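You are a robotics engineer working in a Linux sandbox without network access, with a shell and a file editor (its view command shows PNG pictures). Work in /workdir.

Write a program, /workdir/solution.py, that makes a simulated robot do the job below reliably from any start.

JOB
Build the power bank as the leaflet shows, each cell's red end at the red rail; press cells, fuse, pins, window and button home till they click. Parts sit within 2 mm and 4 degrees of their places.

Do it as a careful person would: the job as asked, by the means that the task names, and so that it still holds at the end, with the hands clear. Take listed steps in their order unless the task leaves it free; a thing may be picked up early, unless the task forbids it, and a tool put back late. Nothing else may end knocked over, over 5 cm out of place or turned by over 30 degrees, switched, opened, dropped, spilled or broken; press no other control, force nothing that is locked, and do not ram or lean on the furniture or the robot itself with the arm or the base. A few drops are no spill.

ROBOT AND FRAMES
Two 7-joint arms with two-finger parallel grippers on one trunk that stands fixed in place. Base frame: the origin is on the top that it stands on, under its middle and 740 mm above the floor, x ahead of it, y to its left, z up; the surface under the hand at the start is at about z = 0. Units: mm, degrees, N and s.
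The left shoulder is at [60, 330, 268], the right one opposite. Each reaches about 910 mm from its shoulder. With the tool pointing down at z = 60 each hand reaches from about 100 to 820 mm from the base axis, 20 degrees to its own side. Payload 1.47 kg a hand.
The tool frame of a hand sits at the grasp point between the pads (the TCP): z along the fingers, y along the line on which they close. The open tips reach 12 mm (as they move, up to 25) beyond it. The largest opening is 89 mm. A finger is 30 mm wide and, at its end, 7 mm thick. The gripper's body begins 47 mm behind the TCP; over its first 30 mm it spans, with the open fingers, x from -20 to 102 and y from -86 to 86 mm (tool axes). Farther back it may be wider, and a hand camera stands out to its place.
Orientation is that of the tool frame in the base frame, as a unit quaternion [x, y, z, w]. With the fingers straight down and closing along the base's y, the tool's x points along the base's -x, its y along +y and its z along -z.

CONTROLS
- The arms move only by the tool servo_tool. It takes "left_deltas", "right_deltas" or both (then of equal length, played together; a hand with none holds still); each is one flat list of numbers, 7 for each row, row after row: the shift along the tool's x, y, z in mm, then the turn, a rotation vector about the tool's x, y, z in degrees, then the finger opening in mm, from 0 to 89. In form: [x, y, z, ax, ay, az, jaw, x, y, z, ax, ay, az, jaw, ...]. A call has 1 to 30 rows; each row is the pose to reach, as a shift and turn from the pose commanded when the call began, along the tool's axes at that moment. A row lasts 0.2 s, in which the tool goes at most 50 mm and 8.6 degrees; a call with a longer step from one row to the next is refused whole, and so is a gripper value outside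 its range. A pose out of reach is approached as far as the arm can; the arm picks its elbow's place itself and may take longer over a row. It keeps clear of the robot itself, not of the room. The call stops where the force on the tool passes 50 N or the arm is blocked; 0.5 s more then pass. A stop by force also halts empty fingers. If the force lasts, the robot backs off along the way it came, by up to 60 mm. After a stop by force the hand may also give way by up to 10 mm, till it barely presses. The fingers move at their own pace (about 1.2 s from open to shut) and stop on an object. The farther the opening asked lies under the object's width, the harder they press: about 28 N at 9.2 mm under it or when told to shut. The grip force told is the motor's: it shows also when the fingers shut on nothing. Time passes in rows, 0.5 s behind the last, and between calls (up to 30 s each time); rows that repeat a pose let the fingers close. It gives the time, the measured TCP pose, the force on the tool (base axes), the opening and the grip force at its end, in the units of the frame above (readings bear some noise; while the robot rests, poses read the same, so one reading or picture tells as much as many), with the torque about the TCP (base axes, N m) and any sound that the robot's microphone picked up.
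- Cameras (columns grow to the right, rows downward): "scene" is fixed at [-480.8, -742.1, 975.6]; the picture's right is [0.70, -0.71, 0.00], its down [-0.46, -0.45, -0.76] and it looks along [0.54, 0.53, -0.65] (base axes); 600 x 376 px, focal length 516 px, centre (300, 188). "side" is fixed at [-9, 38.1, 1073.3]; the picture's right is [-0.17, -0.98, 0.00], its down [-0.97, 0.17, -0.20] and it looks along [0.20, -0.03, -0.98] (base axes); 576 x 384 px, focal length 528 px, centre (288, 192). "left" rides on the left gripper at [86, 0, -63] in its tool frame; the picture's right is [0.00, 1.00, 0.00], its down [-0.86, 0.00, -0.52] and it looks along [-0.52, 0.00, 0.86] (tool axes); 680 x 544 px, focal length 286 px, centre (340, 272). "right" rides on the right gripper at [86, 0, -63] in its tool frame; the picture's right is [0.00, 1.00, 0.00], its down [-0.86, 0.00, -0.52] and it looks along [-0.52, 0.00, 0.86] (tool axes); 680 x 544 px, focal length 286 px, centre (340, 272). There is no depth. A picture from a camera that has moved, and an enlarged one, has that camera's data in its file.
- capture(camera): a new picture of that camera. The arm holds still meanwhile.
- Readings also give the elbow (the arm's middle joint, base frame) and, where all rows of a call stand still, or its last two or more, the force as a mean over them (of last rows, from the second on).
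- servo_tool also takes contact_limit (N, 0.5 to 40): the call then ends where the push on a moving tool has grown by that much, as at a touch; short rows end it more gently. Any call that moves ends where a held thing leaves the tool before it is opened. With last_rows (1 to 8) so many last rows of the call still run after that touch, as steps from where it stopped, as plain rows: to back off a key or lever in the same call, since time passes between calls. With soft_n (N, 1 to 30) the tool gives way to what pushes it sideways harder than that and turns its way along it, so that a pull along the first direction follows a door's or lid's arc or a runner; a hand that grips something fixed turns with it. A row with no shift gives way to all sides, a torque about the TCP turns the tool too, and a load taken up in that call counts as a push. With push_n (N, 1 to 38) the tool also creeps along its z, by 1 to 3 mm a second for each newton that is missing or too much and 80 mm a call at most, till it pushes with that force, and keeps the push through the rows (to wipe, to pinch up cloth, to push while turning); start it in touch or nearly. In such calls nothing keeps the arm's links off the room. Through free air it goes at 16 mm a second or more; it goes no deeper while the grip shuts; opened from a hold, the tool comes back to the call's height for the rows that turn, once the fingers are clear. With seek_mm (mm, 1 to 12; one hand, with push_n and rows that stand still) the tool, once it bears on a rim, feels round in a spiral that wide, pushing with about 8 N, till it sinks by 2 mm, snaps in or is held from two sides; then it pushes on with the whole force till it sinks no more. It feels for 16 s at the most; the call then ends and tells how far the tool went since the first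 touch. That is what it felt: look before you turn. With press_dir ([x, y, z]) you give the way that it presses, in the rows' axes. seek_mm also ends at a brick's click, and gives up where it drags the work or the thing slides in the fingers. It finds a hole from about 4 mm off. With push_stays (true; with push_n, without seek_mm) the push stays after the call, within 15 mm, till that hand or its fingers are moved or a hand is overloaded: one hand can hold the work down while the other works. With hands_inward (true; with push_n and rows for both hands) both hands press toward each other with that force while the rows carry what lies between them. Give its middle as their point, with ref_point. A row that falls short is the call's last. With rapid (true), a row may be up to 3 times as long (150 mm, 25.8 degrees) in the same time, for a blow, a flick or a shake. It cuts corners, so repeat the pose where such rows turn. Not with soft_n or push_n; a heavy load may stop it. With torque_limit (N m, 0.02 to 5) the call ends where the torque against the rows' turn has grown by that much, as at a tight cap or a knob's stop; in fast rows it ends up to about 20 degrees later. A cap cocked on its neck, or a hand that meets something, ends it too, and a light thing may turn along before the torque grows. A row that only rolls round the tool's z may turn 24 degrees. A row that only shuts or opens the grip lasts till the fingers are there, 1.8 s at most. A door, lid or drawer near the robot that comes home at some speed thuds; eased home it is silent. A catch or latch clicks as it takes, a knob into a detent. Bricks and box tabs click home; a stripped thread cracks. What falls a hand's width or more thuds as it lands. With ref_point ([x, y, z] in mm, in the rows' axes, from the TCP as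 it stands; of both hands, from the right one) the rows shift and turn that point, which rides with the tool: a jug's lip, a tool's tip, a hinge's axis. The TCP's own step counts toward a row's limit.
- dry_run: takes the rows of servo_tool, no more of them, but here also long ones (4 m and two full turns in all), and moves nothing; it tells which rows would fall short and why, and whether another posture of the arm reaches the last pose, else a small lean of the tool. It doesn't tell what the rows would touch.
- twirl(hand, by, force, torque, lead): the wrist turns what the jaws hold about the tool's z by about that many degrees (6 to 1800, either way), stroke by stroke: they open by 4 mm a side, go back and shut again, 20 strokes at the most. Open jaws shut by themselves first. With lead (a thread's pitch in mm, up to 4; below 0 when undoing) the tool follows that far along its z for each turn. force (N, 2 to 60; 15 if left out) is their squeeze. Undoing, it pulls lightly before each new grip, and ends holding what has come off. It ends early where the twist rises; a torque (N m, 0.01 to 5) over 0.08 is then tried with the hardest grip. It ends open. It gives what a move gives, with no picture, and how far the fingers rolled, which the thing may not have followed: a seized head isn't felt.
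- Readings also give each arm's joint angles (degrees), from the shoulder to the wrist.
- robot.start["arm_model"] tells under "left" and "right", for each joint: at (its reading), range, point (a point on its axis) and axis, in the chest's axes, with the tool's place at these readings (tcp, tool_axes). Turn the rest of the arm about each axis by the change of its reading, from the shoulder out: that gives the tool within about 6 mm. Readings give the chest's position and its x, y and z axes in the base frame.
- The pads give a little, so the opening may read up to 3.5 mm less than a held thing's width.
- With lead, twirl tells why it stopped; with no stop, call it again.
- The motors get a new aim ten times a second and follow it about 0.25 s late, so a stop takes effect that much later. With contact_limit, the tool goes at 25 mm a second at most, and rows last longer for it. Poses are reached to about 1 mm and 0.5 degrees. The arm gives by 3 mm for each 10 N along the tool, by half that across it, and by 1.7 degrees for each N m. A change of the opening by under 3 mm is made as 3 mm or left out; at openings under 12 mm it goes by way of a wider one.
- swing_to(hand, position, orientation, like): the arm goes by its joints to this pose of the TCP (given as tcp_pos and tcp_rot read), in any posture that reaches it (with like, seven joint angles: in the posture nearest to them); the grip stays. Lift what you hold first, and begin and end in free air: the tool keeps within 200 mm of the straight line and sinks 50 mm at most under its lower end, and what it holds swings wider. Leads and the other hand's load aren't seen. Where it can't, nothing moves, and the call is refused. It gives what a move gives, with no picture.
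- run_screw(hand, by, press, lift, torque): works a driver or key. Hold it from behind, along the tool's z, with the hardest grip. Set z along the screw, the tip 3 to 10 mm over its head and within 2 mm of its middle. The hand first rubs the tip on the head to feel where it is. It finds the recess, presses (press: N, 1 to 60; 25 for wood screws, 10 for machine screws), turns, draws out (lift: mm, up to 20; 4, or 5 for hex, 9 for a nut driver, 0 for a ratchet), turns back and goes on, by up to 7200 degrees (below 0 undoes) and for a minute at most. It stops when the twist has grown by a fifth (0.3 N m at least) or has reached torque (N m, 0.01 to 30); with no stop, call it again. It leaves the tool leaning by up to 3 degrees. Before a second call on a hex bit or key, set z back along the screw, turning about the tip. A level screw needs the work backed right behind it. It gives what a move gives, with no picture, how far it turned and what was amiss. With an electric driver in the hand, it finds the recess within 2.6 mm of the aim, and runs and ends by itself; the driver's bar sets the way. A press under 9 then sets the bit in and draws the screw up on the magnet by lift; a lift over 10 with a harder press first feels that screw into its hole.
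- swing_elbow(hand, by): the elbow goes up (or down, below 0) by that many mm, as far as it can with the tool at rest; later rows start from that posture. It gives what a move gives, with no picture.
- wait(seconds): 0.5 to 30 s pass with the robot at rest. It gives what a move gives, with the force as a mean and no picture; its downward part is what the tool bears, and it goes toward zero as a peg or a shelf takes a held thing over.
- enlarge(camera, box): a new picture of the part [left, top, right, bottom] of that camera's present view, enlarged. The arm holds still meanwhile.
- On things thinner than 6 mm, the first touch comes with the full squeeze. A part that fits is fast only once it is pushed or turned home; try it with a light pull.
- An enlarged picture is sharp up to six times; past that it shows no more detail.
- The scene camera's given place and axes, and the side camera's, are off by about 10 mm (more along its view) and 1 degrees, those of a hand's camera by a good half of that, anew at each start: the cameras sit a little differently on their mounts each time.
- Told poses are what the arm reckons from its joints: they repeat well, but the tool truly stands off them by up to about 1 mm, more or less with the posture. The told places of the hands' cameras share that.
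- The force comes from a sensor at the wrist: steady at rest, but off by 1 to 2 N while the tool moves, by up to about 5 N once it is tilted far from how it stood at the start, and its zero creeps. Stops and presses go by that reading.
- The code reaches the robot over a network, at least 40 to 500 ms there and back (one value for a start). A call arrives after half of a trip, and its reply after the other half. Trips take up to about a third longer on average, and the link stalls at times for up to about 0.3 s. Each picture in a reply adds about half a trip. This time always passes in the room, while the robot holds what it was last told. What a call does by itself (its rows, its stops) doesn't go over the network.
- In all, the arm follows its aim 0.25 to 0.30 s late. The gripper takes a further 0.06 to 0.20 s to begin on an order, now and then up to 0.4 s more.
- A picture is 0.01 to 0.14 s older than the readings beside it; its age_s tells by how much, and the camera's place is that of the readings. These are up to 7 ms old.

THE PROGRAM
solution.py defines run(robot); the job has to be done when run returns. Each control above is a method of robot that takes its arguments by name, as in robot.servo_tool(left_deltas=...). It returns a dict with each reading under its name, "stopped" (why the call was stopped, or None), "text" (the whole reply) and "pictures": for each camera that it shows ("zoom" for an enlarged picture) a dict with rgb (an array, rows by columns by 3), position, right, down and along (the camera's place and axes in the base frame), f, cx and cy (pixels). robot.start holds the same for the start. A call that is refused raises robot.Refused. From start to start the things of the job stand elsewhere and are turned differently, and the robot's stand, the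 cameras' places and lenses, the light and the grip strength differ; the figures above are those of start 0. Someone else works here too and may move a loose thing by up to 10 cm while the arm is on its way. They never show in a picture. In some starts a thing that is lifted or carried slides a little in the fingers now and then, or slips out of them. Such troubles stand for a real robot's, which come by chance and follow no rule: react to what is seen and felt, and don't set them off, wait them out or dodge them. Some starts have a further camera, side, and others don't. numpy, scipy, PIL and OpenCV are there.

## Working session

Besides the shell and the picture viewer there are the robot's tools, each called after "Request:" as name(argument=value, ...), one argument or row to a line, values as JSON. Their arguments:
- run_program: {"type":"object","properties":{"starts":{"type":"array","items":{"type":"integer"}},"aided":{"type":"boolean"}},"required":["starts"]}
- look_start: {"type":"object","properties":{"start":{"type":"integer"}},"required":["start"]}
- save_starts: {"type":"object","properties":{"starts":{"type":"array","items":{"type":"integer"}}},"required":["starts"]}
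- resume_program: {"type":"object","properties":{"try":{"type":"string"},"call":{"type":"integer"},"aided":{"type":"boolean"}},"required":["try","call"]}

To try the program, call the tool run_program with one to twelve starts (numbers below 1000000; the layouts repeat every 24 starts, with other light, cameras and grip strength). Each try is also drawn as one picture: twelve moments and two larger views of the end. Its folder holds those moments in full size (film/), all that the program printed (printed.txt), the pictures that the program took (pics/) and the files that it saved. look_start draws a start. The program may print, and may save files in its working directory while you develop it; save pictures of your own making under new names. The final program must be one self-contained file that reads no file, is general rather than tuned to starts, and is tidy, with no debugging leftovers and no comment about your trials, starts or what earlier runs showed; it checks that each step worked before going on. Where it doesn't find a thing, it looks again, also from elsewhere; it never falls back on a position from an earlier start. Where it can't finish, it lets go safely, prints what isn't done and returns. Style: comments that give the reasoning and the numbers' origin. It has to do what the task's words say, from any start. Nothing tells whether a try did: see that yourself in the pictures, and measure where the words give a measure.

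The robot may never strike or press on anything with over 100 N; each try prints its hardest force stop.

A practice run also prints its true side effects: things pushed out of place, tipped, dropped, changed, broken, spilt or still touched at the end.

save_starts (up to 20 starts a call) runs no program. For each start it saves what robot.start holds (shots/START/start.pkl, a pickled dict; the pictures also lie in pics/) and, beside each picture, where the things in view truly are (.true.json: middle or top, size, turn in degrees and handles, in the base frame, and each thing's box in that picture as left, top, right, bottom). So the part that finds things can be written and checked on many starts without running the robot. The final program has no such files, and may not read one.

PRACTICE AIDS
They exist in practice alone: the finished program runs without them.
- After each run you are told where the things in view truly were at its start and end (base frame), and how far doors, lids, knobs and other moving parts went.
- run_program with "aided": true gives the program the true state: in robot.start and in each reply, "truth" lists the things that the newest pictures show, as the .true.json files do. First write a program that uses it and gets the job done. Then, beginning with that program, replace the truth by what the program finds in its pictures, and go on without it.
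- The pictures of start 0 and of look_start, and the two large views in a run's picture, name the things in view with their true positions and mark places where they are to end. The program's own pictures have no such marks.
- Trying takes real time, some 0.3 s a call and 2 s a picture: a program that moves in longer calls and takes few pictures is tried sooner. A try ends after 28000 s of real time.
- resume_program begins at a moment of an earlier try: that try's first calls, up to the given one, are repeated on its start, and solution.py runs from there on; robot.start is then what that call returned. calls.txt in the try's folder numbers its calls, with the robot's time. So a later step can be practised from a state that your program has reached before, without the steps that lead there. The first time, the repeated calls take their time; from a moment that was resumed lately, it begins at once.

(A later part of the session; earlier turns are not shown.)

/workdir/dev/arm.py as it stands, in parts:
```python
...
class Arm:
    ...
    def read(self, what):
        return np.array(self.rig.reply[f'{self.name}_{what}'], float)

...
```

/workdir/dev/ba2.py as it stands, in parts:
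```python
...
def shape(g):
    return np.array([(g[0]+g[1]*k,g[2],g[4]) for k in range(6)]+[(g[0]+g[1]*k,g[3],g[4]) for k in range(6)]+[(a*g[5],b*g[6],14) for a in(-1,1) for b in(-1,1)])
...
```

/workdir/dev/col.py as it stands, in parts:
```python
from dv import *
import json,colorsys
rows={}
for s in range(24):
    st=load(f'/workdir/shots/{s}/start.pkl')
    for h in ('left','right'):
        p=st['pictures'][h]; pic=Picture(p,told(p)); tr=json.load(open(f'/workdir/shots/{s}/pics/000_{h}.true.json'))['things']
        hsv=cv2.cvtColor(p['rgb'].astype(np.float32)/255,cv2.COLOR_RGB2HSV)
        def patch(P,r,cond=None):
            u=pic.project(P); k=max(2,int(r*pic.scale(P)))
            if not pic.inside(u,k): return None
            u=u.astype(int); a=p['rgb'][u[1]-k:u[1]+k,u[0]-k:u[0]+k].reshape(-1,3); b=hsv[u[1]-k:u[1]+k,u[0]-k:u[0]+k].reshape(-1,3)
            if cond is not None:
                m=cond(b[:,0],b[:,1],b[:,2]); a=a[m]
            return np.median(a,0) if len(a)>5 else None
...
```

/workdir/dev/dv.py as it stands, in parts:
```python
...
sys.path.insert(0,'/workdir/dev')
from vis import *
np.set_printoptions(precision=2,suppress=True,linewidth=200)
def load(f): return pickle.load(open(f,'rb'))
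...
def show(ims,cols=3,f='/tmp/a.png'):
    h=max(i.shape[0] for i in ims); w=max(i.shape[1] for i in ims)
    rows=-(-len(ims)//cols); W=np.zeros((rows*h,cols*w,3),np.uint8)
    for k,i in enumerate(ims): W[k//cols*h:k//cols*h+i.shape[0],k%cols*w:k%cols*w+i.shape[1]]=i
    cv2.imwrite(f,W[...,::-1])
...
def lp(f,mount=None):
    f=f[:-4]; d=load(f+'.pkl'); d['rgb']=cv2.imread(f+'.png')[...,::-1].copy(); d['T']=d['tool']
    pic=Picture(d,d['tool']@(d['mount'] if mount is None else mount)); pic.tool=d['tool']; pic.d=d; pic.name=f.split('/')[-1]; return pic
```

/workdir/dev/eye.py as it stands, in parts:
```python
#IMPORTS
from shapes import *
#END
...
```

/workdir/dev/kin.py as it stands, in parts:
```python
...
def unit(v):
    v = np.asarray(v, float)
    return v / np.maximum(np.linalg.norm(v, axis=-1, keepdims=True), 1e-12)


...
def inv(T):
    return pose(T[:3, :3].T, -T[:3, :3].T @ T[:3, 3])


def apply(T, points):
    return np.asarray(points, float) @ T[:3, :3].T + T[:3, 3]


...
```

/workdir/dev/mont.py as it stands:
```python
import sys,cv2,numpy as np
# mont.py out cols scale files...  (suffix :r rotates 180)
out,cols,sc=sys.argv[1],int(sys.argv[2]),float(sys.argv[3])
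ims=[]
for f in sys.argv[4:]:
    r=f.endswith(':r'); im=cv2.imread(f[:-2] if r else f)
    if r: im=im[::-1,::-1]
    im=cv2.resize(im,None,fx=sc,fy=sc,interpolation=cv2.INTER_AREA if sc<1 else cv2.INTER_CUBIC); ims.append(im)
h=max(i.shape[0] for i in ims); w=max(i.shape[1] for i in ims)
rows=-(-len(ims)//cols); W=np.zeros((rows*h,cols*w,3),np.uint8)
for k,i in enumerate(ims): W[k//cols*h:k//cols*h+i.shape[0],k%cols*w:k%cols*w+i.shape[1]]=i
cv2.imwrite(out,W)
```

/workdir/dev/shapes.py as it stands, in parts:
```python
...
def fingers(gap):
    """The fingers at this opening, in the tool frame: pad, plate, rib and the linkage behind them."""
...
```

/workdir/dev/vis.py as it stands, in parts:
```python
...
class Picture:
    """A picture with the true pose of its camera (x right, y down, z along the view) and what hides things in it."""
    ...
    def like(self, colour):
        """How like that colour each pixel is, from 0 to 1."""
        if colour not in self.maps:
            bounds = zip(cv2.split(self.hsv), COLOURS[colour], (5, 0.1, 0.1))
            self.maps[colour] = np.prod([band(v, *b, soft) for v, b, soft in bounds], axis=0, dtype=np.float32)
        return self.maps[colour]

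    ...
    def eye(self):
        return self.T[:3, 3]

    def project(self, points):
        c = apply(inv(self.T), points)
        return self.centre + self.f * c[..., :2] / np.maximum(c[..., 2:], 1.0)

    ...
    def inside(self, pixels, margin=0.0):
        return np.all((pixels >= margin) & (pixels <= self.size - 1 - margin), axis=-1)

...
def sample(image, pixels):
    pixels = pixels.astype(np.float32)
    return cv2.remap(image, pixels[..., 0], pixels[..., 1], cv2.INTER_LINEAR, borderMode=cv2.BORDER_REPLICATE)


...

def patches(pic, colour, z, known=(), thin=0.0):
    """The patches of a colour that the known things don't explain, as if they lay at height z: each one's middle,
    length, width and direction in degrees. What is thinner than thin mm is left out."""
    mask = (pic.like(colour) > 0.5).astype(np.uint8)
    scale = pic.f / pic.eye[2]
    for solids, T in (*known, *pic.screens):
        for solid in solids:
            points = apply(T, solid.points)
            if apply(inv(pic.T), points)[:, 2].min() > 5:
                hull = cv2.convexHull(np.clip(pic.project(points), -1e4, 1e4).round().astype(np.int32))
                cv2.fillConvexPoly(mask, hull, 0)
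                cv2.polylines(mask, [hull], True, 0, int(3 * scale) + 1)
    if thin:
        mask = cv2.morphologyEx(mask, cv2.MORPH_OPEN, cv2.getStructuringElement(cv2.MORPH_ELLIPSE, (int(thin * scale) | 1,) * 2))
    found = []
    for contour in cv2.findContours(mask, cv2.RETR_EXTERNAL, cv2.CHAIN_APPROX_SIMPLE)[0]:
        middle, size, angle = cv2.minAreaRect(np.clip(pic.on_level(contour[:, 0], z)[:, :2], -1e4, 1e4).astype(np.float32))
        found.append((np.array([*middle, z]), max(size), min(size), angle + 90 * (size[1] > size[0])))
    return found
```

Request:
run_program(
  starts=[0,1,3,4,5,6,7,8,9,10,11,12],
)

```text
start 0: the program crashed; ended at 67 s after 37 calls; force stops 0; side effects: none; picture: runs/016_start0/film.png
truly, at the start (base frame, mm): power bank case middle [176.0, -70.0, 13.0], turned 54.0 degrees; socket board middle [267.0, 369.0, 8.0], turned -138.0 degrees; torch module middle [204.0, 199.0, 12.0], turned 125.0 degrees; cell pad middle [224.0, -310.0, 14.0], turned -90.0 degrees; cell pad middle [179.0, -310.0, 14.0], turned -90.0 degrees; power bank lid middle [306.0, -310.0, 18.0], turned -90.0 degrees; flat fuse middle [271.0, 44.0, 3.0], turned 157.0 degrees; round cell middle [222.0, 279.0, 13.0], turned -128.0 degrees; round cell middle [313.0, 239.0, 14.0], turned 90.0 degrees; round cell middle [313.0, 203.0, 14.0], turned -90.0 degrees; round cell middle [313.0, 167.0, 14.0], turned -90.0 degrees; round cell middle [387.0, 154.0, 9.0], turned -1.0 degrees; round cell middle [313.0, 95.0, 14.0], turned -90.0 degrees; corner pin middle [372.0, 375.0, 7.0], turned 74.0 degrees; corner pin middle [140.0, 374.0, 7.0], turned -119.0 degrees; corner pin middle [136.0, 198.0, 7.0], turned 167.0 degrees
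truly, at the end (base frame, mm): power bank case middle [176.0, -70.0, 13.0], turned 54.0 degrees; socket board middle [267.0, 369.0, 8.0], turned -138.0 degrees; torch module middle [204.0, 199.0, 12.0], turned 125.0 degrees; cell pad middle [224.0, -310.0, 14.0], turned -90.0 degrees; cell pad middle [179.0, -310.0, 14.0], turned -90.0 degrees; power bank lid middle [306.0, -310.0, 18.0], turned -90.0 degrees; flat fuse middle [271.0, 44.0, 3.0], turned 157.0 degrees; round cell middle [222.0, 279.0, 13.0], turned -128.0 degrees; round cell middle [313.0, 239.0, 14.0], turned 90.0 degrees; round cell middle [313.0, 203.0, 14.0], turned -90.0 degrees; round cell middle [313.0, 167.0, 14.0], turned -90.0 degrees; round cell middle [387.0, 154.0, 9.0], turned -1.0 degrees; round cell middle [313.0, 95.0, 14.0], turned -90.0 degrees; corner pin middle [372.0, 375.0, 7.0], turned 74.0 degrees; corner pin middle [140.0, 374.0, 7.0], turned -119.0 degrees; corner pin middle [136.0, 198.0, 7.0], turned 167.0 degrees
Traceback (most recent call last):
  File "solution.py", line 1051, in run
    case=find_case(h.picture()); print(case[:3,3]); pics=[]
  File "solution.py", line 1043, in find_case
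    return fit(CASE,best[1],[pic],ON_TABLE)[0]
           ~~~^^^^^^^^^^^^^^^^^^^^^^^^^^^^^
  File "solution.py", line 414, in fit
    found = [edge_terms(pic, solids, moved(T, d), reach, screens) for pic, d in zip(pics, slack)]
                                     ~~~~~^^^^^^
  File "solution.py", line 352, in moved
    return pose(Rotation.from_rotvec(change[3:]).as_matrix() @ T[:3, :3], T[:3, 3] + change[:3])
                                                               ~^^^^^^^^
TypeError: 'NoneType' object is not subscriptable

start 1: the program ran to its end; ended at 109 s after 65 calls; force stops 0; side effects: none; picture: runs/016_start1/film.png
truly, at the start (base frame, mm): power bank case middle [197.0, -123.0, 13.0], turned -8.0 degrees; socket board middle [171.0, 393.0, 8.0], turned -129.0 degrees; torch module middle [216.0, 266.0, 12.0], turned 81.0 degrees; cell pad middle [228.0, -312.0, 14.0], turned -90.0 degrees; cell pad middle [183.0, -312.0, 14.0], turned -90.0 degrees; power bank lid middle [310.0, -312.0, 18.0], turned -90.0 degrees; flat fuse middle [272.0, 6.0, 3.0], turned 108.0 degrees; round cell middle [313.0, 275.0, 14.0], turned -90.0 degrees; round cell middle [340.0, 331.0, 9.0], turned 73.0 degrees; round cell middle [313.0, 203.0, 14.0], turned -90.0 degrees; round cell middle [313.0, 167.0, 14.0], turned -90.0 degrees; round cell middle [313.0, 131.0, 14.0], turned 90.0 degrees; round cell middle [313.0, 95.0, 14.0], turned -90.0 degrees; corner pin middle [261.0, 359.0, 7.0], turned 88.0 degrees; corner pin middle [140.0, 204.0, 10.0], turned 144.0 degrees; corner pin middle [253.0, 164.0, 11.0], turned 172.0 degrees
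truly, at the end (base frame, mm): power bank case middle [197.0, -123.0, 13.0], turned -8.0 degrees; socket board middle [171.0, 393.0, 8.0], turned -129.0 degrees; torch module middle [216.0, 266.0, 12.0], turned 81.0 degrees; cell pad middle [228.0, -312.0, 14.0], turned -90.0 degrees; cell pad middle [183.0, -312.0, 14.0], turned -90.0 degrees; power bank lid middle [310.0, -312.0, 18.0], turned -90.0 degrees; flat fuse middle [272.0, 6.0, 3.0], turned 108.0 degrees; round cell middle [313.0, 275.0, 14.0], turned -90.0 degrees; round cell middle [340.0, 331.0, 9.0], turned 73.0 degrees; round cell middle [313.0, 203.0, 14.0], turned -90.0 degrees; round cell middle [313.0, 167.0, 14.0], turned -90.0 degrees; round cell middle [313.0, 131.0, 14.0], turned 90.0 degrees; round cell middle [313.0, 95.0, 14.0], turned -90.0 degrees; corner pin middle [261.0, 359.0, 7.0], turned 88.0 degrees; corner pin middle [140.0, 204.0, 10.0], turned 144.0 degrees; corner pin middle [253.0, 164.0, 11.0], turned 172.0 degrees

start 3: the program ran to its end; ended at 97 s after 64 calls; force stops 0; side effects: none; picture: runs/016_start3/film.png
truly, at the start (base frame, mm): power bank case middle [192.0, -67.0, 13.0], turned -105.0 degrees; socket board middle [238.0, 256.0, 12.0], turned 39.0 degrees; torch module middle [178.0, 352.0, 8.0], turned 17.0 degrees; cell pad middle [228.0, -312.0, 14.0], turned -90.0 degrees; cell pad middle [183.0, -312.0, 14.0], turned -90.0 degrees; power bank lid middle [310.0, -312.0, 18.0], turned -90.0 degrees; flat fuse middle [291.0, -34.0, 3.0], turned -92.0 degrees; round cell middle [387.0, 363.0, 9.0], turned -37.0 degrees; round cell middle [275.0, 398.0, 9.0], turned 4.0 degrees; round cell middle [313.0, 203.0, 14.0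], turned -90.0 degrees; round cell middle [313.0, 167.0, 14.0], turned -90.0 degrees; round cell middle [313.0, 131.0, 14.0], turned 90.0 degrees; round cell middle [313.0, 95.0, 14.0], turned -90.0 degrees; corner pin middle [227.0, 318.0, 7.0], turned 89.0 degrees; corner pin middle [359.0, 245.0, 11.0], turned 173.0 degrees; corner pin middle [150.0, 297.0, 11.0], turned -52.0 degrees
truly, at the end (base frame, mm): power bank case middle [192.0, -67.0, 13.0], turned -105.0 degrees; socket board middle [238.0, 256.0, 12.0], turned 39.0 degrees; torch module middle [178.0, 352.0, 8.0], turned 17.0 degrees; cell pad middle [228.0, -312.0, 14.0], turned -90.0 degrees; cell pad middle [183.0, -312.0, 14.0], turned -90.0 degrees; power bank lid middle [310.0, -312.0, 18.0], turned -90.0 degrees; flat fuse middle [291.0, -34.0, 3.0], turned -92.0 degrees; round cell middle [387.0, 363.0, 9.0], turned -37.0 degrees; round cell middle [275.0, 398.0, 9.0], turned 4.0 degrees; round cell middle [313.0, 203.0, 14.0], turned -90.0 degrees; round cell middle [313.0, 167.0, 14.0], turned -90.0 degrees; round cell middle [313.0, 131.0, 14.0], turned 90.0 degrees; round cell middle [313.0, 95.0, 14.0], turned -90.0 degrees; corner pin middle [227.0, 318.0, 7.0], turned 89.0 degrees; corner pin middle [359.0, 245.0, 11.0], turned 173.0 degrees; corner pin middle [150.0, 297.0, 11.0], turned -52.0 degrees

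start 4: the program ran to its end; ended at 94 s after 60 calls; force stops 0; side effects: none; picture: runs/016_start4/film.png
truly, at the start (base frame, mm): power bank case middle [200.0, -73.0, 13.0], turned -91.0 degrees; socket board middle [385.0, 387.0, 8.0], turned -53.0 degrees; torch module middle [238.0, 210.0, 12.0], turned -90.0 degrees; cell pad middle [228.0, -312.0, 14.0], turned -90.0 degrees; cell pad middle [183.0, -312.0, 14.0], turned -90.0 degrees; power bank lid middle [310.0, -312.0, 18.0], turned -90.0 degrees; flat fuse middle [197.0, 162.0, 7.0], turned -39.0 degrees; round cell middle [252.0, 407.0, 9.0], turned 126.0 degrees; round cell middle [313.0, 239.0, 14.0], turned 90.0 degrees; round cell middle [313.0, 203.0, 14.0], turned -90.0 degrees; round cell middle [313.0, 167.0, 14.0], turned -90.0 degrees; round cell middle [313.0, 131.0, 14.0], turned 90.0 degrees; round cell middle [313.0, 95.0, 14.0], turned -90.0 degrees; corner pin middle [137.0, 194.0, 9.0], turned 155.0 degrees; corner pin middle [195.0, 293.0, 11.0], turned -106.0 degrees; corner pin middle [336.0, 343.0, 7.0], turned 158.0 degrees
truly, at the end (base frame, mm): power bank case middle [200.0, -73.0, 13.0], turned -91.0 degrees; socket board middle [385.0, 387.0, 8.0], turned -53.0 degrees; torch module middle [238.0, 210.0, 12.0], turned -90.0 degrees; cell pad middle [228.0, -312.0, 14.0], turned -90.0 degrees; cell pad middle [183.0, -312.0, 14.0], turned -90.0 degrees; power bank lid middle [310.0, -312.0, 18.0], turned -90.0 degrees; flat fuse middle [197.0, 162.0, 7.0], turned -39.0 degrees; round cell middle [252.0, 407.0, 9.0], turned 126.0 degrees; round cell middle [313.0, 239.0, 14.0], turned 90.0 degrees; round cell middle [313.0, 203.0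, 14.0], turned -90.0 degrees; round cell middle [313.0, 167.0, 14.0], turned -90.0 degrees; round cell middle [313.0, 131.0, 14.0], turned 90.0 degrees; round cell middle [313.0, 95.0, 14.0], turned -90.0 degrees; corner pin middle [137.0, 194.0, 9.0], turned 155.0 degrees; corner pin middle [195.0, 293.0, 11.0], turned -106.0 degrees; corner pin middle [336.0, 343.0, 7.0], turned 158.0 degrees

start 5: the program ran to its end; ended at 93 s after 63 calls; force stops 0; side effects: none; picture: runs/016_start5/film.png
truly, at the start (base frame, mm): power bank case middle [192.0, -70.0, 13.0], turned -90.0 degrees; socket board middle [375.0, 376.0, 8.0], turned 36.0 degrees; torch module middle [243.0, 208.0, 12.0], turned -90.0 degrees; cell pad middle [228.0, -312.0, 14.0], turned -90.0 degrees; cell pad middle [183.0, -312.0, 14.0], turned -90.0 degrees; power bank lid middle [310.0, -312.0, 18.0], turned -90.0 degrees; flat fuse middle [243.0, 148.0, 15.0], turned -90.0 degrees; round cell middle [194.0, 423.0, 9.0], turned 151.0 degrees; round cell middle [356.0, 267.0, 13.0], turned -11.0 degrees; round cell middle [318.0, 201.0, 14.0], turned -90.0 degrees; round cell middle [318.0, 165.0, 14.0], turned -90.0 degrees; round cell middle [318.0, 129.0, 14.0], turned 90.0 degrees; round cell middle [318.0, 93.0, 14.0], turned -90.0 degrees; corner pin middle [332.0, 327.0, 7.0], turned -29.0 degrees; corner pin middle [202.0, 359.0, 7.0], turned -8.0 degrees; corner pin middle [287.0, 257.0, 11.0], turned -119.0 degrees
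truly, at the end (base frame, mm): power bank case middle [192.0, -70.0, 13.0], turned -90.0 degrees; socket board middle [375.0, 376.0, 8.0], turned 36.0 degrees; torch module middle [243.0, 208.0, 12.0], turned -90.0 degrees; cell pad middle [228.0, -312.0, 14.0], turned -90.0 degrees; cell pad middle [183.0, -312.0, 14.0], turned -90.0 degrees; power bank lid middle [310.0, -312.0, 18.0], turned -90.0 degrees; flat fuse middle [243.0, 148.0, 15.0], turned -90.0 degrees; round cell middle [194.0, 423.0, 9.0], turned 151.0 degrees; round cell middle [356.0, 267.0, 13.0], turned -11.0 degrees; round cell middle [318.0, 201.0, 14.0], turned -90.0 degrees; round cell middle [318.0, 165.0, 14.0], turned -90.0 degrees; round cell middle [318.0, 129.0, 14.0], turned 90.0 degrees; round cell middle [318.0, 93.0, 14.0], turned -90.0 degrees; corner pin middle [332.0, 327.0, 7.0], turned -29.0 degrees; corner pin middle [202.0, 359.0, 7.0], turned -8.0 degrees; corner pin middle [287.0, 257.0, 11.0], turned -119.0 degrees

start 6: the program ran to its end; ended at 107 s after 67 calls; force stops 0; side effects: none; picture: runs/016_start6/film.png
truly, at the start (base frame, mm): power bank case middle [179.0, -65.0, 13.0], turned 91.0 degrees; socket board middle [234.0, 407.0, 8.0], turned -142.0 degrees; torch module middle [384.0, 318.0, 9.0], turned -103.0 degrees; cell pad middle [228.0, -312.0, 14.0], turned -90.0 degrees; cell pad middle [183.0, -312.0, 14.0], turned -90.0 degrees; power bank lid middle [310.0, -312.0, 18.0], turned -90.0 degrees; flat fuse middle [266.0, 157.0, 7.0], turned -73.0 degrees; round cell middle [313.0, 275.0, 14.0], turned -90.0 degrees; round cell middle [308.0, 381.0, 9.0], turned -38.0 degrees; round cell middle [313.0, 203.0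, 14.0], turned -90.0 degrees; round cell middle [313.0, 167.0, 14.0], turned -90.0 degrees; round cell middle [401.0, 144.0, 9.0], turned -171.0 degrees; round cell middle [313.0, 95.0, 14.0], turned -90.0 degrees; corner pin middle [203.0, 204.0, 11.0], turned 20.0 degrees; corner pin middle [160.0, 229.0, 11.0], turned -42.0 degrees; corner pin middle [186.0, 140.0, 18.0], turned -90.0 degrees
truly, at the end (base frame, mm): power bank case middle [179.0, -65.0, 13.0], turned 91.0 degrees; socket board middle [234.0, 407.0, 8.0], turned -142.0 degrees; torch module middle [384.0, 318.0, 9.0], turned -103.0 degrees; cell pad middle [228.0, -312.0, 14.0], turned -90.0 degrees; cell pad middle [183.0, -312.0, 14.0], turned -90.0 degrees; power bank lid middle [310.0, -312.0, 18.0], turned -90.0 degrees; flat fuse middle [266.0, 157.0, 7.0], turned -73.0 degrees; round cell middle [313.0, 275.0, 14.0], turned -90.0 degrees; round cell middle [308.0, 381.0, 9.0], turned -38.0 degrees; round cell middle [313.0, 203.0, 14.0], turned -90.0 degrees; round cell middle [313.0, 167.0, 14.0], turned -90.0 degrees; round cell middle [401.0, 144.0, 9.0], turned -171.0 degrees; round cell middle [313.0, 95.0, 14.0], turned -90.0 degrees; corner pin middle [203.0, 204.0, 11.0], turned 20.0 degrees; corner pin middle [160.0, 229.0, 11.0], turned -42.0 degrees; corner pin middle [186.0, 140.0, 18.0], turned -90.0 degrees

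start 7: the program ran to its end; ended at 99 s after 66 calls; force stops 0; side effects: none; picture: runs/016_start7/film.png
truly, at the start (base frame, mm): power bank case middle [174.0, -76.0, 13.0], turned -91.0 degrees; socket board middle [185.0, 380.0, 8.0], turned -158.0 degrees; torch module middle [254.0, 371.0, 8.0], turned -162.0 degrees; cell pad middle [228.0, -312.0, 14.0], turned -90.0 degrees; cell pad middle [183.0, -312.0, 14.0], turned -90.0 degrees; power bank lid middle [310.0, -312.0, 18.0], turned -90.0 degrees; flat fuse middle [273.0, -1.0, 3.0], turned 44.0 degrees; round cell middle [269.0, 295.0, 13.0], turned -94.0 degrees; round cell middle [313.0, 239.0, 14.0], turned 90.0 degrees; round cell middle [313.0, 203.0, 14.0], turned -90.0 degrees; round cell middle [313.0, 167.0, 14.0], turned -90.0 degrees; round cell middle [313.0, 131.0, 14.0], turned 90.0 degrees; round cell middle [313.0, 95.0, 14.0], turned -90.0 degrees; corner pin middle [211.0, 257.0, 11.0], turned 143.0 degrees; corner pin middle [303.0, 357.0, 7.0], turned 114.0 degrees; corner pin middle [253.0, 246.0, 11.0], turned 76.0 degrees
truly, at the end (base frame, mm): power bank case middle [174.0, -76.0, 13.0], turned -91.0 degrees; socket board middle [185.0, 380.0, 8.0], turned -158.0 degrees; torch module middle [254.0, 371.0, 8.0], turned -162.0 degrees; cell pad middle [228.0, -312.0, 14.0], turned -90.0 degrees; cell pad middle [183.0, -312.0, 14.0], turned -90.0 degrees; power bank lid middle [310.0, -312.0, 18.0], turned -90.0 degrees; flat fuse middle [273.0, -1.0, 3.0], turned 44.0 degrees; round cell middle [269.0, 295.0, 13.0], turned -94.0 degrees; round cell middle [313.0, 239.0, 14.0], turned 90.0 degrees; round cell middle [313.0, 203.0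, 14.0], turned -90.0 degrees; round cell middle [313.0, 167.0, 14.0], turned -90.0 degrees; round cell middle [313.0, 131.0, 14.0], turned 90.0 degrees; round cell middle [313.0, 95.0, 14.0], turned -90.0 degrees; corner pin middle [211.0, 257.0, 11.0], turned 143.0 degrees; corner pin middle [303.0, 357.0, 7.0], turned 114.0 degrees; corner pin middle [253.0, 246.0, 11.0], turned 76.0 degrees

start 8: the program ran to its end; ended at 110 s after 67 calls; force stops 0; side effects: none; picture: runs/016_start8/film.png
truly, at the start (base frame, mm): power bank case middle [173.0, -72.0, 13.0], turned 111.0 degrees; socket board middle [243.0, 191.0, 12.0], turned 110.0 degrees; torch module middle [154.0, 349.0, 8.0], turned -47.0 degrees; cell pad middle [228.0, -312.0, 14.0], turned -90.0 degrees; cell pad middle [183.0, -312.0, 14.0], turned -90.0 degrees; power bank lid middle [310.0, -312.0, 18.0], turned -90.0 degrees; flat fuse middle [213.0, 104.0, 7.0], turned -34.0 degrees; round cell middle [280.0, 368.0, 9.0], turned 166.0 degrees; round cell middle [299.0, 257.0, 14.0], turned 90.0 degrees; round cell middle [313.0, 203.0, 14.0], turned -90.0 degrees; round cell middle [313.0, 167.0, 14.0], turned -90.0 degrees; round cell middle [313.0, 131.0, 14.0], turned 90.0 degrees; round cell middle [313.0, 95.0, 14.0], turned -90.0 degrees; corner pin middle [251.0, 296.0, 11.0], turned -147.0 degrees; corner pin middle [390.0, 266.0, 7.0], turned 70.0 degrees; corner pin middle [367.0, 188.0, 11.0], turned -122.0 degrees
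truly, at the end (base frame, mm): power bank case middle [173.0, -72.0, 13.0], turned 111.0 degrees; socket board middle [243.0, 191.0, 12.0], turned 110.0 degrees; torch module middle [154.0, 349.0, 8.0], turned -47.0 degrees; cell pad middle [228.0, -312.0, 14.0], turned -90.0 degrees; cell pad middle [183.0, -312.0, 14.0], turned -90.0 degrees; power bank lid middle [310.0, -312.0, 18.0], turned -90.0 degrees; flat fuse middle [213.0, 104.0, 7.0], turned -34.0 degrees; round cell middle [280.0, 368.0, 9.0], turned 166.0 degrees; round cell middle [299.0, 257.0, 14.0], turned 90.0 degrees; round cell middle [313.0, 203.0, 14.0], turned -90.0 degrees; round cell middle [313.0, 167.0, 14.0], turned -90.0 degrees; round cell middle [313.0, 131.0, 14.0], turned 90.0 degrees; round cell middle [313.0, 95.0, 14.0], turned -90.0 degrees; corner pin middle [251.0, 296.0, 11.0], turned -147.0 degrees; corner pin middle [390.0, 266.0, 7.0], turned 70.0 degrees; corner pin middle [367.0, 188.0, 11.0], turned -122.0 degrees

start 9: the program ran to its end; ended at 88 s after 61 calls; force stops 0; side effects: none; picture: runs/016_start9/film.png
truly, at the start (base frame, mm): power bank case middle [213.0, -70.0, 13.0], turned -90.0 degrees; socket board middle [233.0, 195.0, 12.0], turned -174.0 degrees; torch module middle [221.0, 352.0, 8.0], turned 180.0 degrees; cell pad middle [228.0, -312.0, 14.0], turned -90.0 degrees; cell pad middle [183.0, -312.0, 14.0], turned -90.0 degrees; power bank lid middle [310.0, -312.0, 18.0], turned -90.0 degrees; flat fuse middle [248.0, 145.0, 15.0], turned -88.0 degrees; round cell middle [320.0, 272.0, 14.0], turned -88.0 degrees; round cell middle [304.0, 365.0, 9.0], turned -78.0 degrees; round cell middle [322.0,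 200.0, 14.0], turned -88.0 degrees; round cell middle [323.0, 164.0, 14.0], turned -88.0 degrees; round cell middle [324.0, 128.0, 14.0], turned 92.0 degrees; round cell middle [325.0, 92.0, 14.0], turned -88.0 degrees; corner pin middle [172.0, 235.0, 11.0], turned -25.0 degrees; corner pin middle [340.0, 243.0, 11.0], turned -161.0 degrees; corner pin middle [133.0, 225.0, 7.0], turned -4.0 degrees
truly, at the end (base frame, mm): power bank case middle [213.0, -70.0, 13.0], turned -90.0 degrees; socket board middle [233.0, 195.0, 12.0], turned -174.0 degrees; torch module middle [221.0, 352.0, 8.0], turned 180.0 degrees; cell pad middle [228.0, -312.0, 14.0], turned -90.0 degrees; cell pad middle [183.0, -312.0, 14.0], turned -90.0 degrees; power bank lid middle [310.0, -312.0, 18.0], turned -90.0 degrees; flat fuse middle [248.0, 145.0, 15.0], turned -88.0 degrees; round cell middle [320.0, 272.0, 14.0], turned -88.0 degrees; round cell middle [304.0, 365.0, 9.0], turned -78.0 degrees; round cell middle [322.0, 200.0, 14.0], turned -88.0 degrees; round cell middle [323.0, 164.0, 14.0], turned -88.0 degrees; round cell middle [324.0, 128.0, 14.0], turned 92.0 degrees; round cell middle [325.0, 92.0, 14.0], turned -88.0 degrees; corner pin middle [172.0, 235.0, 11.0], turned -25.0 degrees; corner pin middle [340.0, 243.0, 11.0], turned -161.0 degrees; corner pin middle [133.0, 225.0, 7.0], turned -4.0 degrees

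start 10: the program ran to its end; ended at 93 s after 63 calls; force stops 0; side effects: none; picture: runs/016_start10/film.png
truly, at the start (base frame, mm): power bank case middle [198.0, -94.0, 13.0], turned -5.0 degrees; socket board middle [315.0, 381.0, 8.0], turned 170.0 degrees; torch module middle [162.0, 324.0, 8.0], turned -147.0 degrees; cell pad middle [228.0, -312.0, 14.0], turned -90.0 degrees; cell pad middle [183.0, -312.0, 14.0], turned -90.0 degrees; power bank lid middle [310.0, -312.0, 18.0], turned -90.0 degrees; flat fuse middle [301.0, -4.0, 3.0], turned -134.0 degrees; round cell middle [249.0, 383.0, 9.0], turned -84.0 degrees; round cell middle [313.0, 239.0, 14.0], turned 90.0 degrees; round cell middle [313.0, 203.0, 14.0], turned -90.0 degrees; round cell middle [313.0, 167.0, 14.0], turned -90.0 degrees; round cell middle [409.0, 137.0, 9.0], turned -177.0 degrees; round cell middle [313.0, 95.0, 14.0], turned -90.0 degrees; corner pin middle [251.0, 220.0, 11.0], turned -151.0 degrees; corner pin middle [253.0, 169.0, 11.0], turned 26.0 degrees; corner pin middle [394.0, 242.0, 7.0], turned 81.0 degrees
truly, at the end (base frame, mm): power bank case middle [198.0, -94.0, 13.0], turned -5.0 degrees; socket board middle [315.0, 381.0, 8.0], turned 170.0 degrees; torch module middle [162.0, 324.0, 8.0], turned -147.0 degrees; cell pad middle [228.0, -312.0, 14.0], turned -90.0 degrees; cell pad middle [183.0, -312.0, 14.0], turned -90.0 degrees; power bank lid middle [310.0, -312.0, 18.0], turned -90.0 degrees; flat fuse middle [301.0, -4.0, 3.0], turned -134.0 degrees; round cell middle [249.0, 383.0, 9.0], turned -84.0 degrees; round cell middle [313.0, 239.0, 14.0], turned 90.0 degrees; round cell middle [313.0, 203.0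, 14.0], turned -90.0 degrees; round cell middle [313.0, 167.0, 14.0], turned -90.0 degrees; round cell middle [409.0, 137.0, 9.0], turned -177.0 degrees; round cell middle [313.0, 95.0, 14.0], turned -90.0 degrees; corner pin middle [251.0, 220.0, 11.0], turned -151.0 degrees; corner pin middle [253.0, 169.0, 11.0], turned 26.0 degrees; corner pin middle [394.0, 242.0, 7.0], turned 81.0 degrees

start 11: the program ran to its end; ended at 112 s after 65 calls; force stops 0; side effects: none; picture: runs/016_start11/film.png
truly, at the start (base frame, mm): power bank case middle [213.0, -70.0, 13.0], turned -90.0 degrees; socket board middle [307.0, 375.0, 8.0], turned 151.0 degrees; torch module middle [214.0, 168.0, 12.0], turned -94.0 degrees; cell pad middle [228.0, -312.0, 14.0], turned -90.0 degrees; cell pad middle [183.0, -312.0, 14.0], turned -90.0 degrees; power bank lid middle [310.0, -312.0, 18.0], turned -90.0 degrees; flat fuse middle [296.0, 0.0, 3.0], turned 161.0 degrees; round cell middle [256.0, 273.0, 14.0], turned -87.0 degrees; round cell middle [313.0, 239.0, 14.0], turned 90.0 degrees; round cell middle [313.0, 203.0, 14.0], turned -90.0 degrees; round cell middle [313.0, 167.0, 14.0], turned -90.0 degrees; round cell middle [313.0, 131.0, 14.0], turned 90.0 degrees; round cell middle [313.0, 95.0, 14.0], turned -90.0 degrees; corner pin middle [139.0, 164.0, 10.0], turned 176.0 degrees; corner pin middle [384.0, 314.0, 7.0], turned 160.0 degrees; corner pin middle [196.0, 314.0, 10.0], turned 63.0 degrees
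truly, at the end (base frame, mm): power bank case middle [213.0, -70.0, 13.0], turned -90.0 degrees; socket board middle [307.0, 375.0, 8.0], turned 151.0 degrees; torch module middle [214.0, 168.0, 12.0], turned -94.0 degrees; cell pad middle [228.0, -312.0, 14.0], turned -90.0 degrees; cell pad middle [183.0, -312.0, 14.0], turned -90.0 degrees; power bank lid middle [310.0, -312.0, 18.0], turned -90.0 degrees; flat fuse middle [296.0, 0.0, 3.0], turned 161.0 degrees; round cell middle [256.0, 273.0, 14.0], turned -87.0 degrees; round cell middle [313.0, 239.0, 14.0], turned 90.0 degrees; round cell middle [313.0, 203.0, 14.0], turned -90.0 degrees; round cell middle [313.0, 167.0, 14.0], turned -90.0 degrees; round cell middle [313.0, 131.0, 14.0], turned 90.0 degrees; round cell middle [313.0, 95.0, 14.0], turned -90.0 degrees; corner pin middle [139.0, 164.0, 10.0], turned 176.0 degrees; corner pin middle [384.0, 314.0, 7.0], turned 160.0 degrees; corner pin middle [196.0, 314.0, 10.0], turned 63.0 degrees

start 12: the program ran to its end; ended at 97 s after 62 calls; force stops 0; side effects: none; picture: runs/016_start12/film.png
truly, at the start (base frame, mm): power bank case middle [188.0, -72.0, 13.0], turned -85.0 degrees; socket board middle [372.0, 353.0, 8.0], turned 80.0 degrees; torch module middle [161.0, 200.0, 12.0], turned -16.0 degrees; cell pad middle [228.0, -312.0, 14.0], turned -90.0 degrees; cell pad middle [183.0, -312.0, 14.0], turned -90.0 degrees; power bank lid middle [310.0, -312.0, 18.0], turned -90.0 degrees; flat fuse middle [279.0, 25.0, 3.0], turned 162.0 degrees; round cell middle [305.0, 390.0, 9.0], turned 6.0 degrees; round cell middle [313.0, 239.0, 14.0], turned 90.0 degrees; round cell middle [313.0, 203.0, 14.0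], turned -90.0 degrees; round cell middle [313.0, 167.0, 14.0], turned -90.0 degrees; round cell middle [313.0, 131.0, 14.0], turned 90.0 degrees; round cell middle [313.0, 95.0, 14.0], turned -90.0 degrees; corner pin middle [221.0, 251.0, 11.0], turned 24.0 degrees; corner pin middle [215.0, 411.0, 7.0], turned 29.0 degrees; corner pin middle [271.0, 292.0, 11.0], turned -82.0 degrees
truly, at the end (base frame, mm): power bank case middle [188.0, -72.0, 13.0], turned -85.0 degrees; socket board middle [372.0, 353.0, 8.0], turned 80.0 degrees; torch module middle [161.0, 200.0, 12.0], turned -16.0 degrees; cell pad middle [228.0, -312.0, 14.0], turned -90.0 degrees; cell pad middle [183.0, -312.0, 14.0], turned -90.0 degrees; power bank lid middle [310.0, -312.0, 18.0], turned -90.0 degrees; flat fuse middle [279.0, 25.0, 3.0], turned 162.0 degrees; round cell middle [305.0, 390.0, 9.0], turned 6.0 degrees; round cell middle [313.0, 239.0, 14.0], turned 90.0 degrees; round cell middle [313.0, 203.0, 14.0], turned -90.0 degrees; round cell middle [313.0, 167.0, 14.0], turned -90.0 degrees; round cell middle [313.0, 131.0, 14.0], turned 90.0 degrees; round cell middle [313.0, 95.0, 14.0], turned -90.0 degrees; corner pin middle [221.0, 251.0, 11.0], turned 24.0 degrees; corner pin middle [215.0, 411.0, 7.0], turned 29.0 degrees; corner pin middle [271.0, 292.0, 11.0], turned -82.0 degrees
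```

```bash
cd /workdir; cat runs/016_start0/log.txt; grep -c "SWING OFF" runs/016_*/log.txt | tr '\n' ' '; grep "SWING OFF\|noway" runs/016_*/log.txt; python3 dev/mont.py /tmp/a.png 2 1 runs/016_start0/p*over.png
```

```text
right mount [-2.1   4.17  0.31] [ 0.37 -0.35  0.07] slack [0. 0. 0.]
left mount [-3.25 -1.24 -4.2 ] [ 0.03 -0.22  0.56] slack [0. 0. 0.]
rail [141.6 -63.3  18. ] 135.310302734375 9.79731559753418 54.19017791748047 0.631784768222495
[177.17 -69.61   0.26]
right mount [-1.95  3.85  0.57] [ 0.22 -0.21  0.02] slack [0.09 0.07 0.16]
[176.86 -69.4    0.65] 52.1
[ 262.6 -250.9  177.6] [ -6.3 -50.9  43.9 158.2   9.8  73.9 108.7]
runs/016_start0/log.txt:0 runs/016_start1/log.txt:0 runs/016_start10/log.txt:0 runs/016_start11/log.txt:0 runs/016_start12/log.txt:0 runs/016_start3/log.txt:0 runs/016_start4/log.txt:0 runs/016_start5/log.txt:0 runs/016_start6/log.txt:0 runs/016_start7/log.txt:0 runs/016_start8/log.txt:0 runs/016_start9/log.txt:0 
```

View /tmp/a.png

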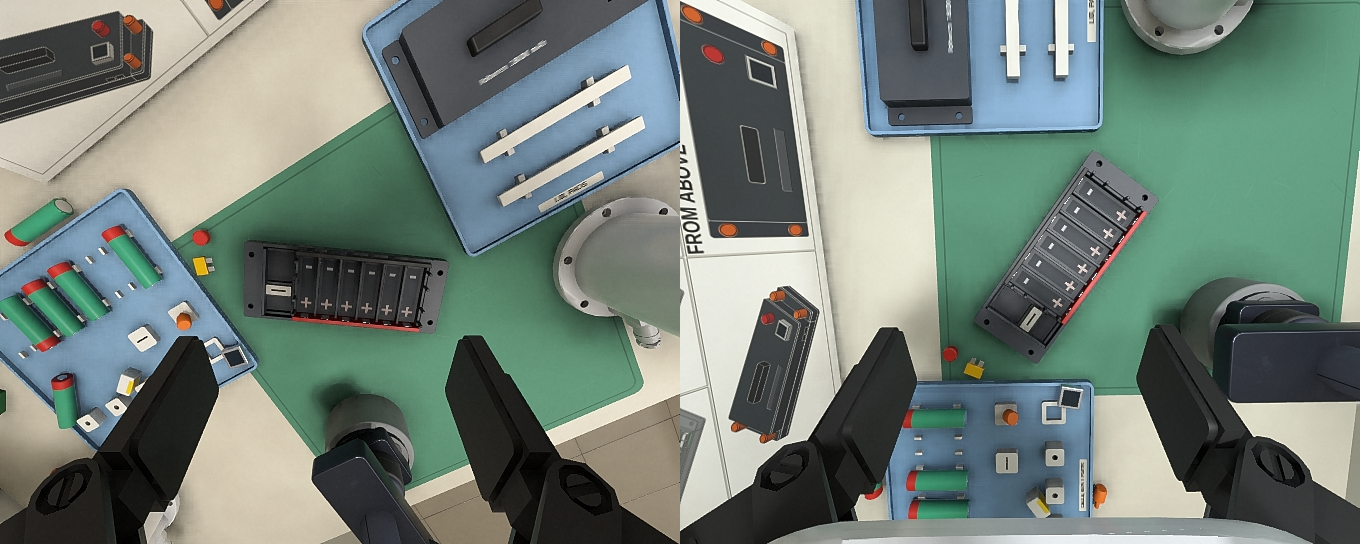

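```bash
cd /workdir/dev; python3 - <<'E'
s=open('vis.py').read()
i=s.index('def patches(')
s=s[:i]+'''def uncovered(pic, things, margin=2.5):
    """1 where the picture shows none of these things and none of its own screens, else 0."""
    mask = np.ones(pic.rgb.shape[:2], np.uint8)
    for solids, T in (*things, *pic.screens):
        for solid in solids:
            points = apply(T, solid.points)
            if apply(inv(pic.T), points)[:, 2].min() > 5:
                hull = cv2.convexHull(np.clip(pic.project(points), -1e4, 1e4).round().astype(np.int32))
                cv2.fillConvexPoly(mask, hull, 0)
                cv2.polylines(mask, [hull], True, 0, int(2 * margin * pic.f / pic.eye[2]) + 1)
    return mask


TABLE = np.stack(np.meshgrid(np.arange(20.0, 520), np.arange(-480.0, 500)), axis=-1)       # where parts may be, mm by mm


def patches(pics, colour, z, known=(), thin=1):
    """The patches of a colour that the known things don't explain, as if they lay at height z: each one's middle,
    length, width and direction in degrees. Steep views count most; what is thinner than thin mm is left out."""
    points = np.dstack([TABLE, np.full(TABLE.shape[:2], z)])
    vote = np.zeros(TABLE.shape[:2])
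    for pic in pics:
        pixels = pic.project(points)
        seen = pic.inside(pixels) * sample(uncovered(pic, ()), pixels)
        vote += seen * unit(pic.eye - points)[..., 2] ** 12 * (sample(pic.like(colour) * uncovered(pic, known), pixels) - 0.45)
    mask = cv2.morphologyEx((vote > 0).astype(np.uint8), cv2.MORPH_OPEN, cv2.getStructuringElement(cv2.MORPH_ELLIPSE, (thin, thin)))
    found = []
    for contour in cv2.findContours(mask, cv2.RETR_LIST, cv2.CHAIN_APPROX_SIMPLE)[0]:
        if cv2.contourArea(contour, True) < 0:                      # an outer border, not that of a hole
            middle, size, angle = cv2.minAreaRect(contour)
            found.append((np.array([*(TABLE[0, 0] + middle), z]), max(size) + 1, min(size) + 1, angle + 90 * (size[1] > size[0])))
    return found
'''
open('vis.py','w').write(s)
s=open('dv.py').read()
s=s.replace("from vis import *","from shapes import *")
s=s.replace("pic=Picture(d,d['tool']@(d['mount'] if mount is None else mount));","pic=Picture(d,d['tool']@(d['mount'] if mount is None else mount),[(fingers(round(d['gap'],1)),d['tool']),(fingers(round(d['ogap'],1)),d['oT'])]);")
s+='''
import json
def truth(n):
    seen={}
    for f in glob.glob(f'/workdir/shots/{n%24}/pics/*.true.json'):
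        for t in json.load(open(f))['things']: seen[(t['name'],tuple(t['centre']))]=t
    return list(seen.values())
def mosaic(pics,z=5,xr=(90,450),yr=(-440,470),s=1.5):
    y,x=np.meshgrid(np.arange(yr[1],yr[0],-1/s),np.arange(xr[1],xr[0],-1/s)); P=np.dstack([x,y,0*x+z]); best=np.zeros(x.shape); im=np.zeros(x.shape+(3,),np.uint8)
    for p in pics:
        px=p.project(P); w=p.inside(px)*sample(uncovered(p,()),px)*unit(p.eye-P)[...,2]; m=w>best; im[m]=sample(p.rgb,px)[m]; best=np.maximum(best,w)
    return im
'''
open('dv.py','w').write(s)
E
cat > /tmp/v.py <<'E'
import sys; sys.path.insert(0,'/workdir/dev')
from dv import *
ims=[]
for n in (1,3,4,5,6,7,8,9,10,11):
    pics=[lp(f) for f in sorted(glob.glob(f'/workdir/runs/016_start{n}/p*sur.png'))]
    ims.append(mosaic(pics,yr=(-180,470),s=1.25))
show(ims,2)
E
python3 /tmp/v.py
```

```text
(no output)
```

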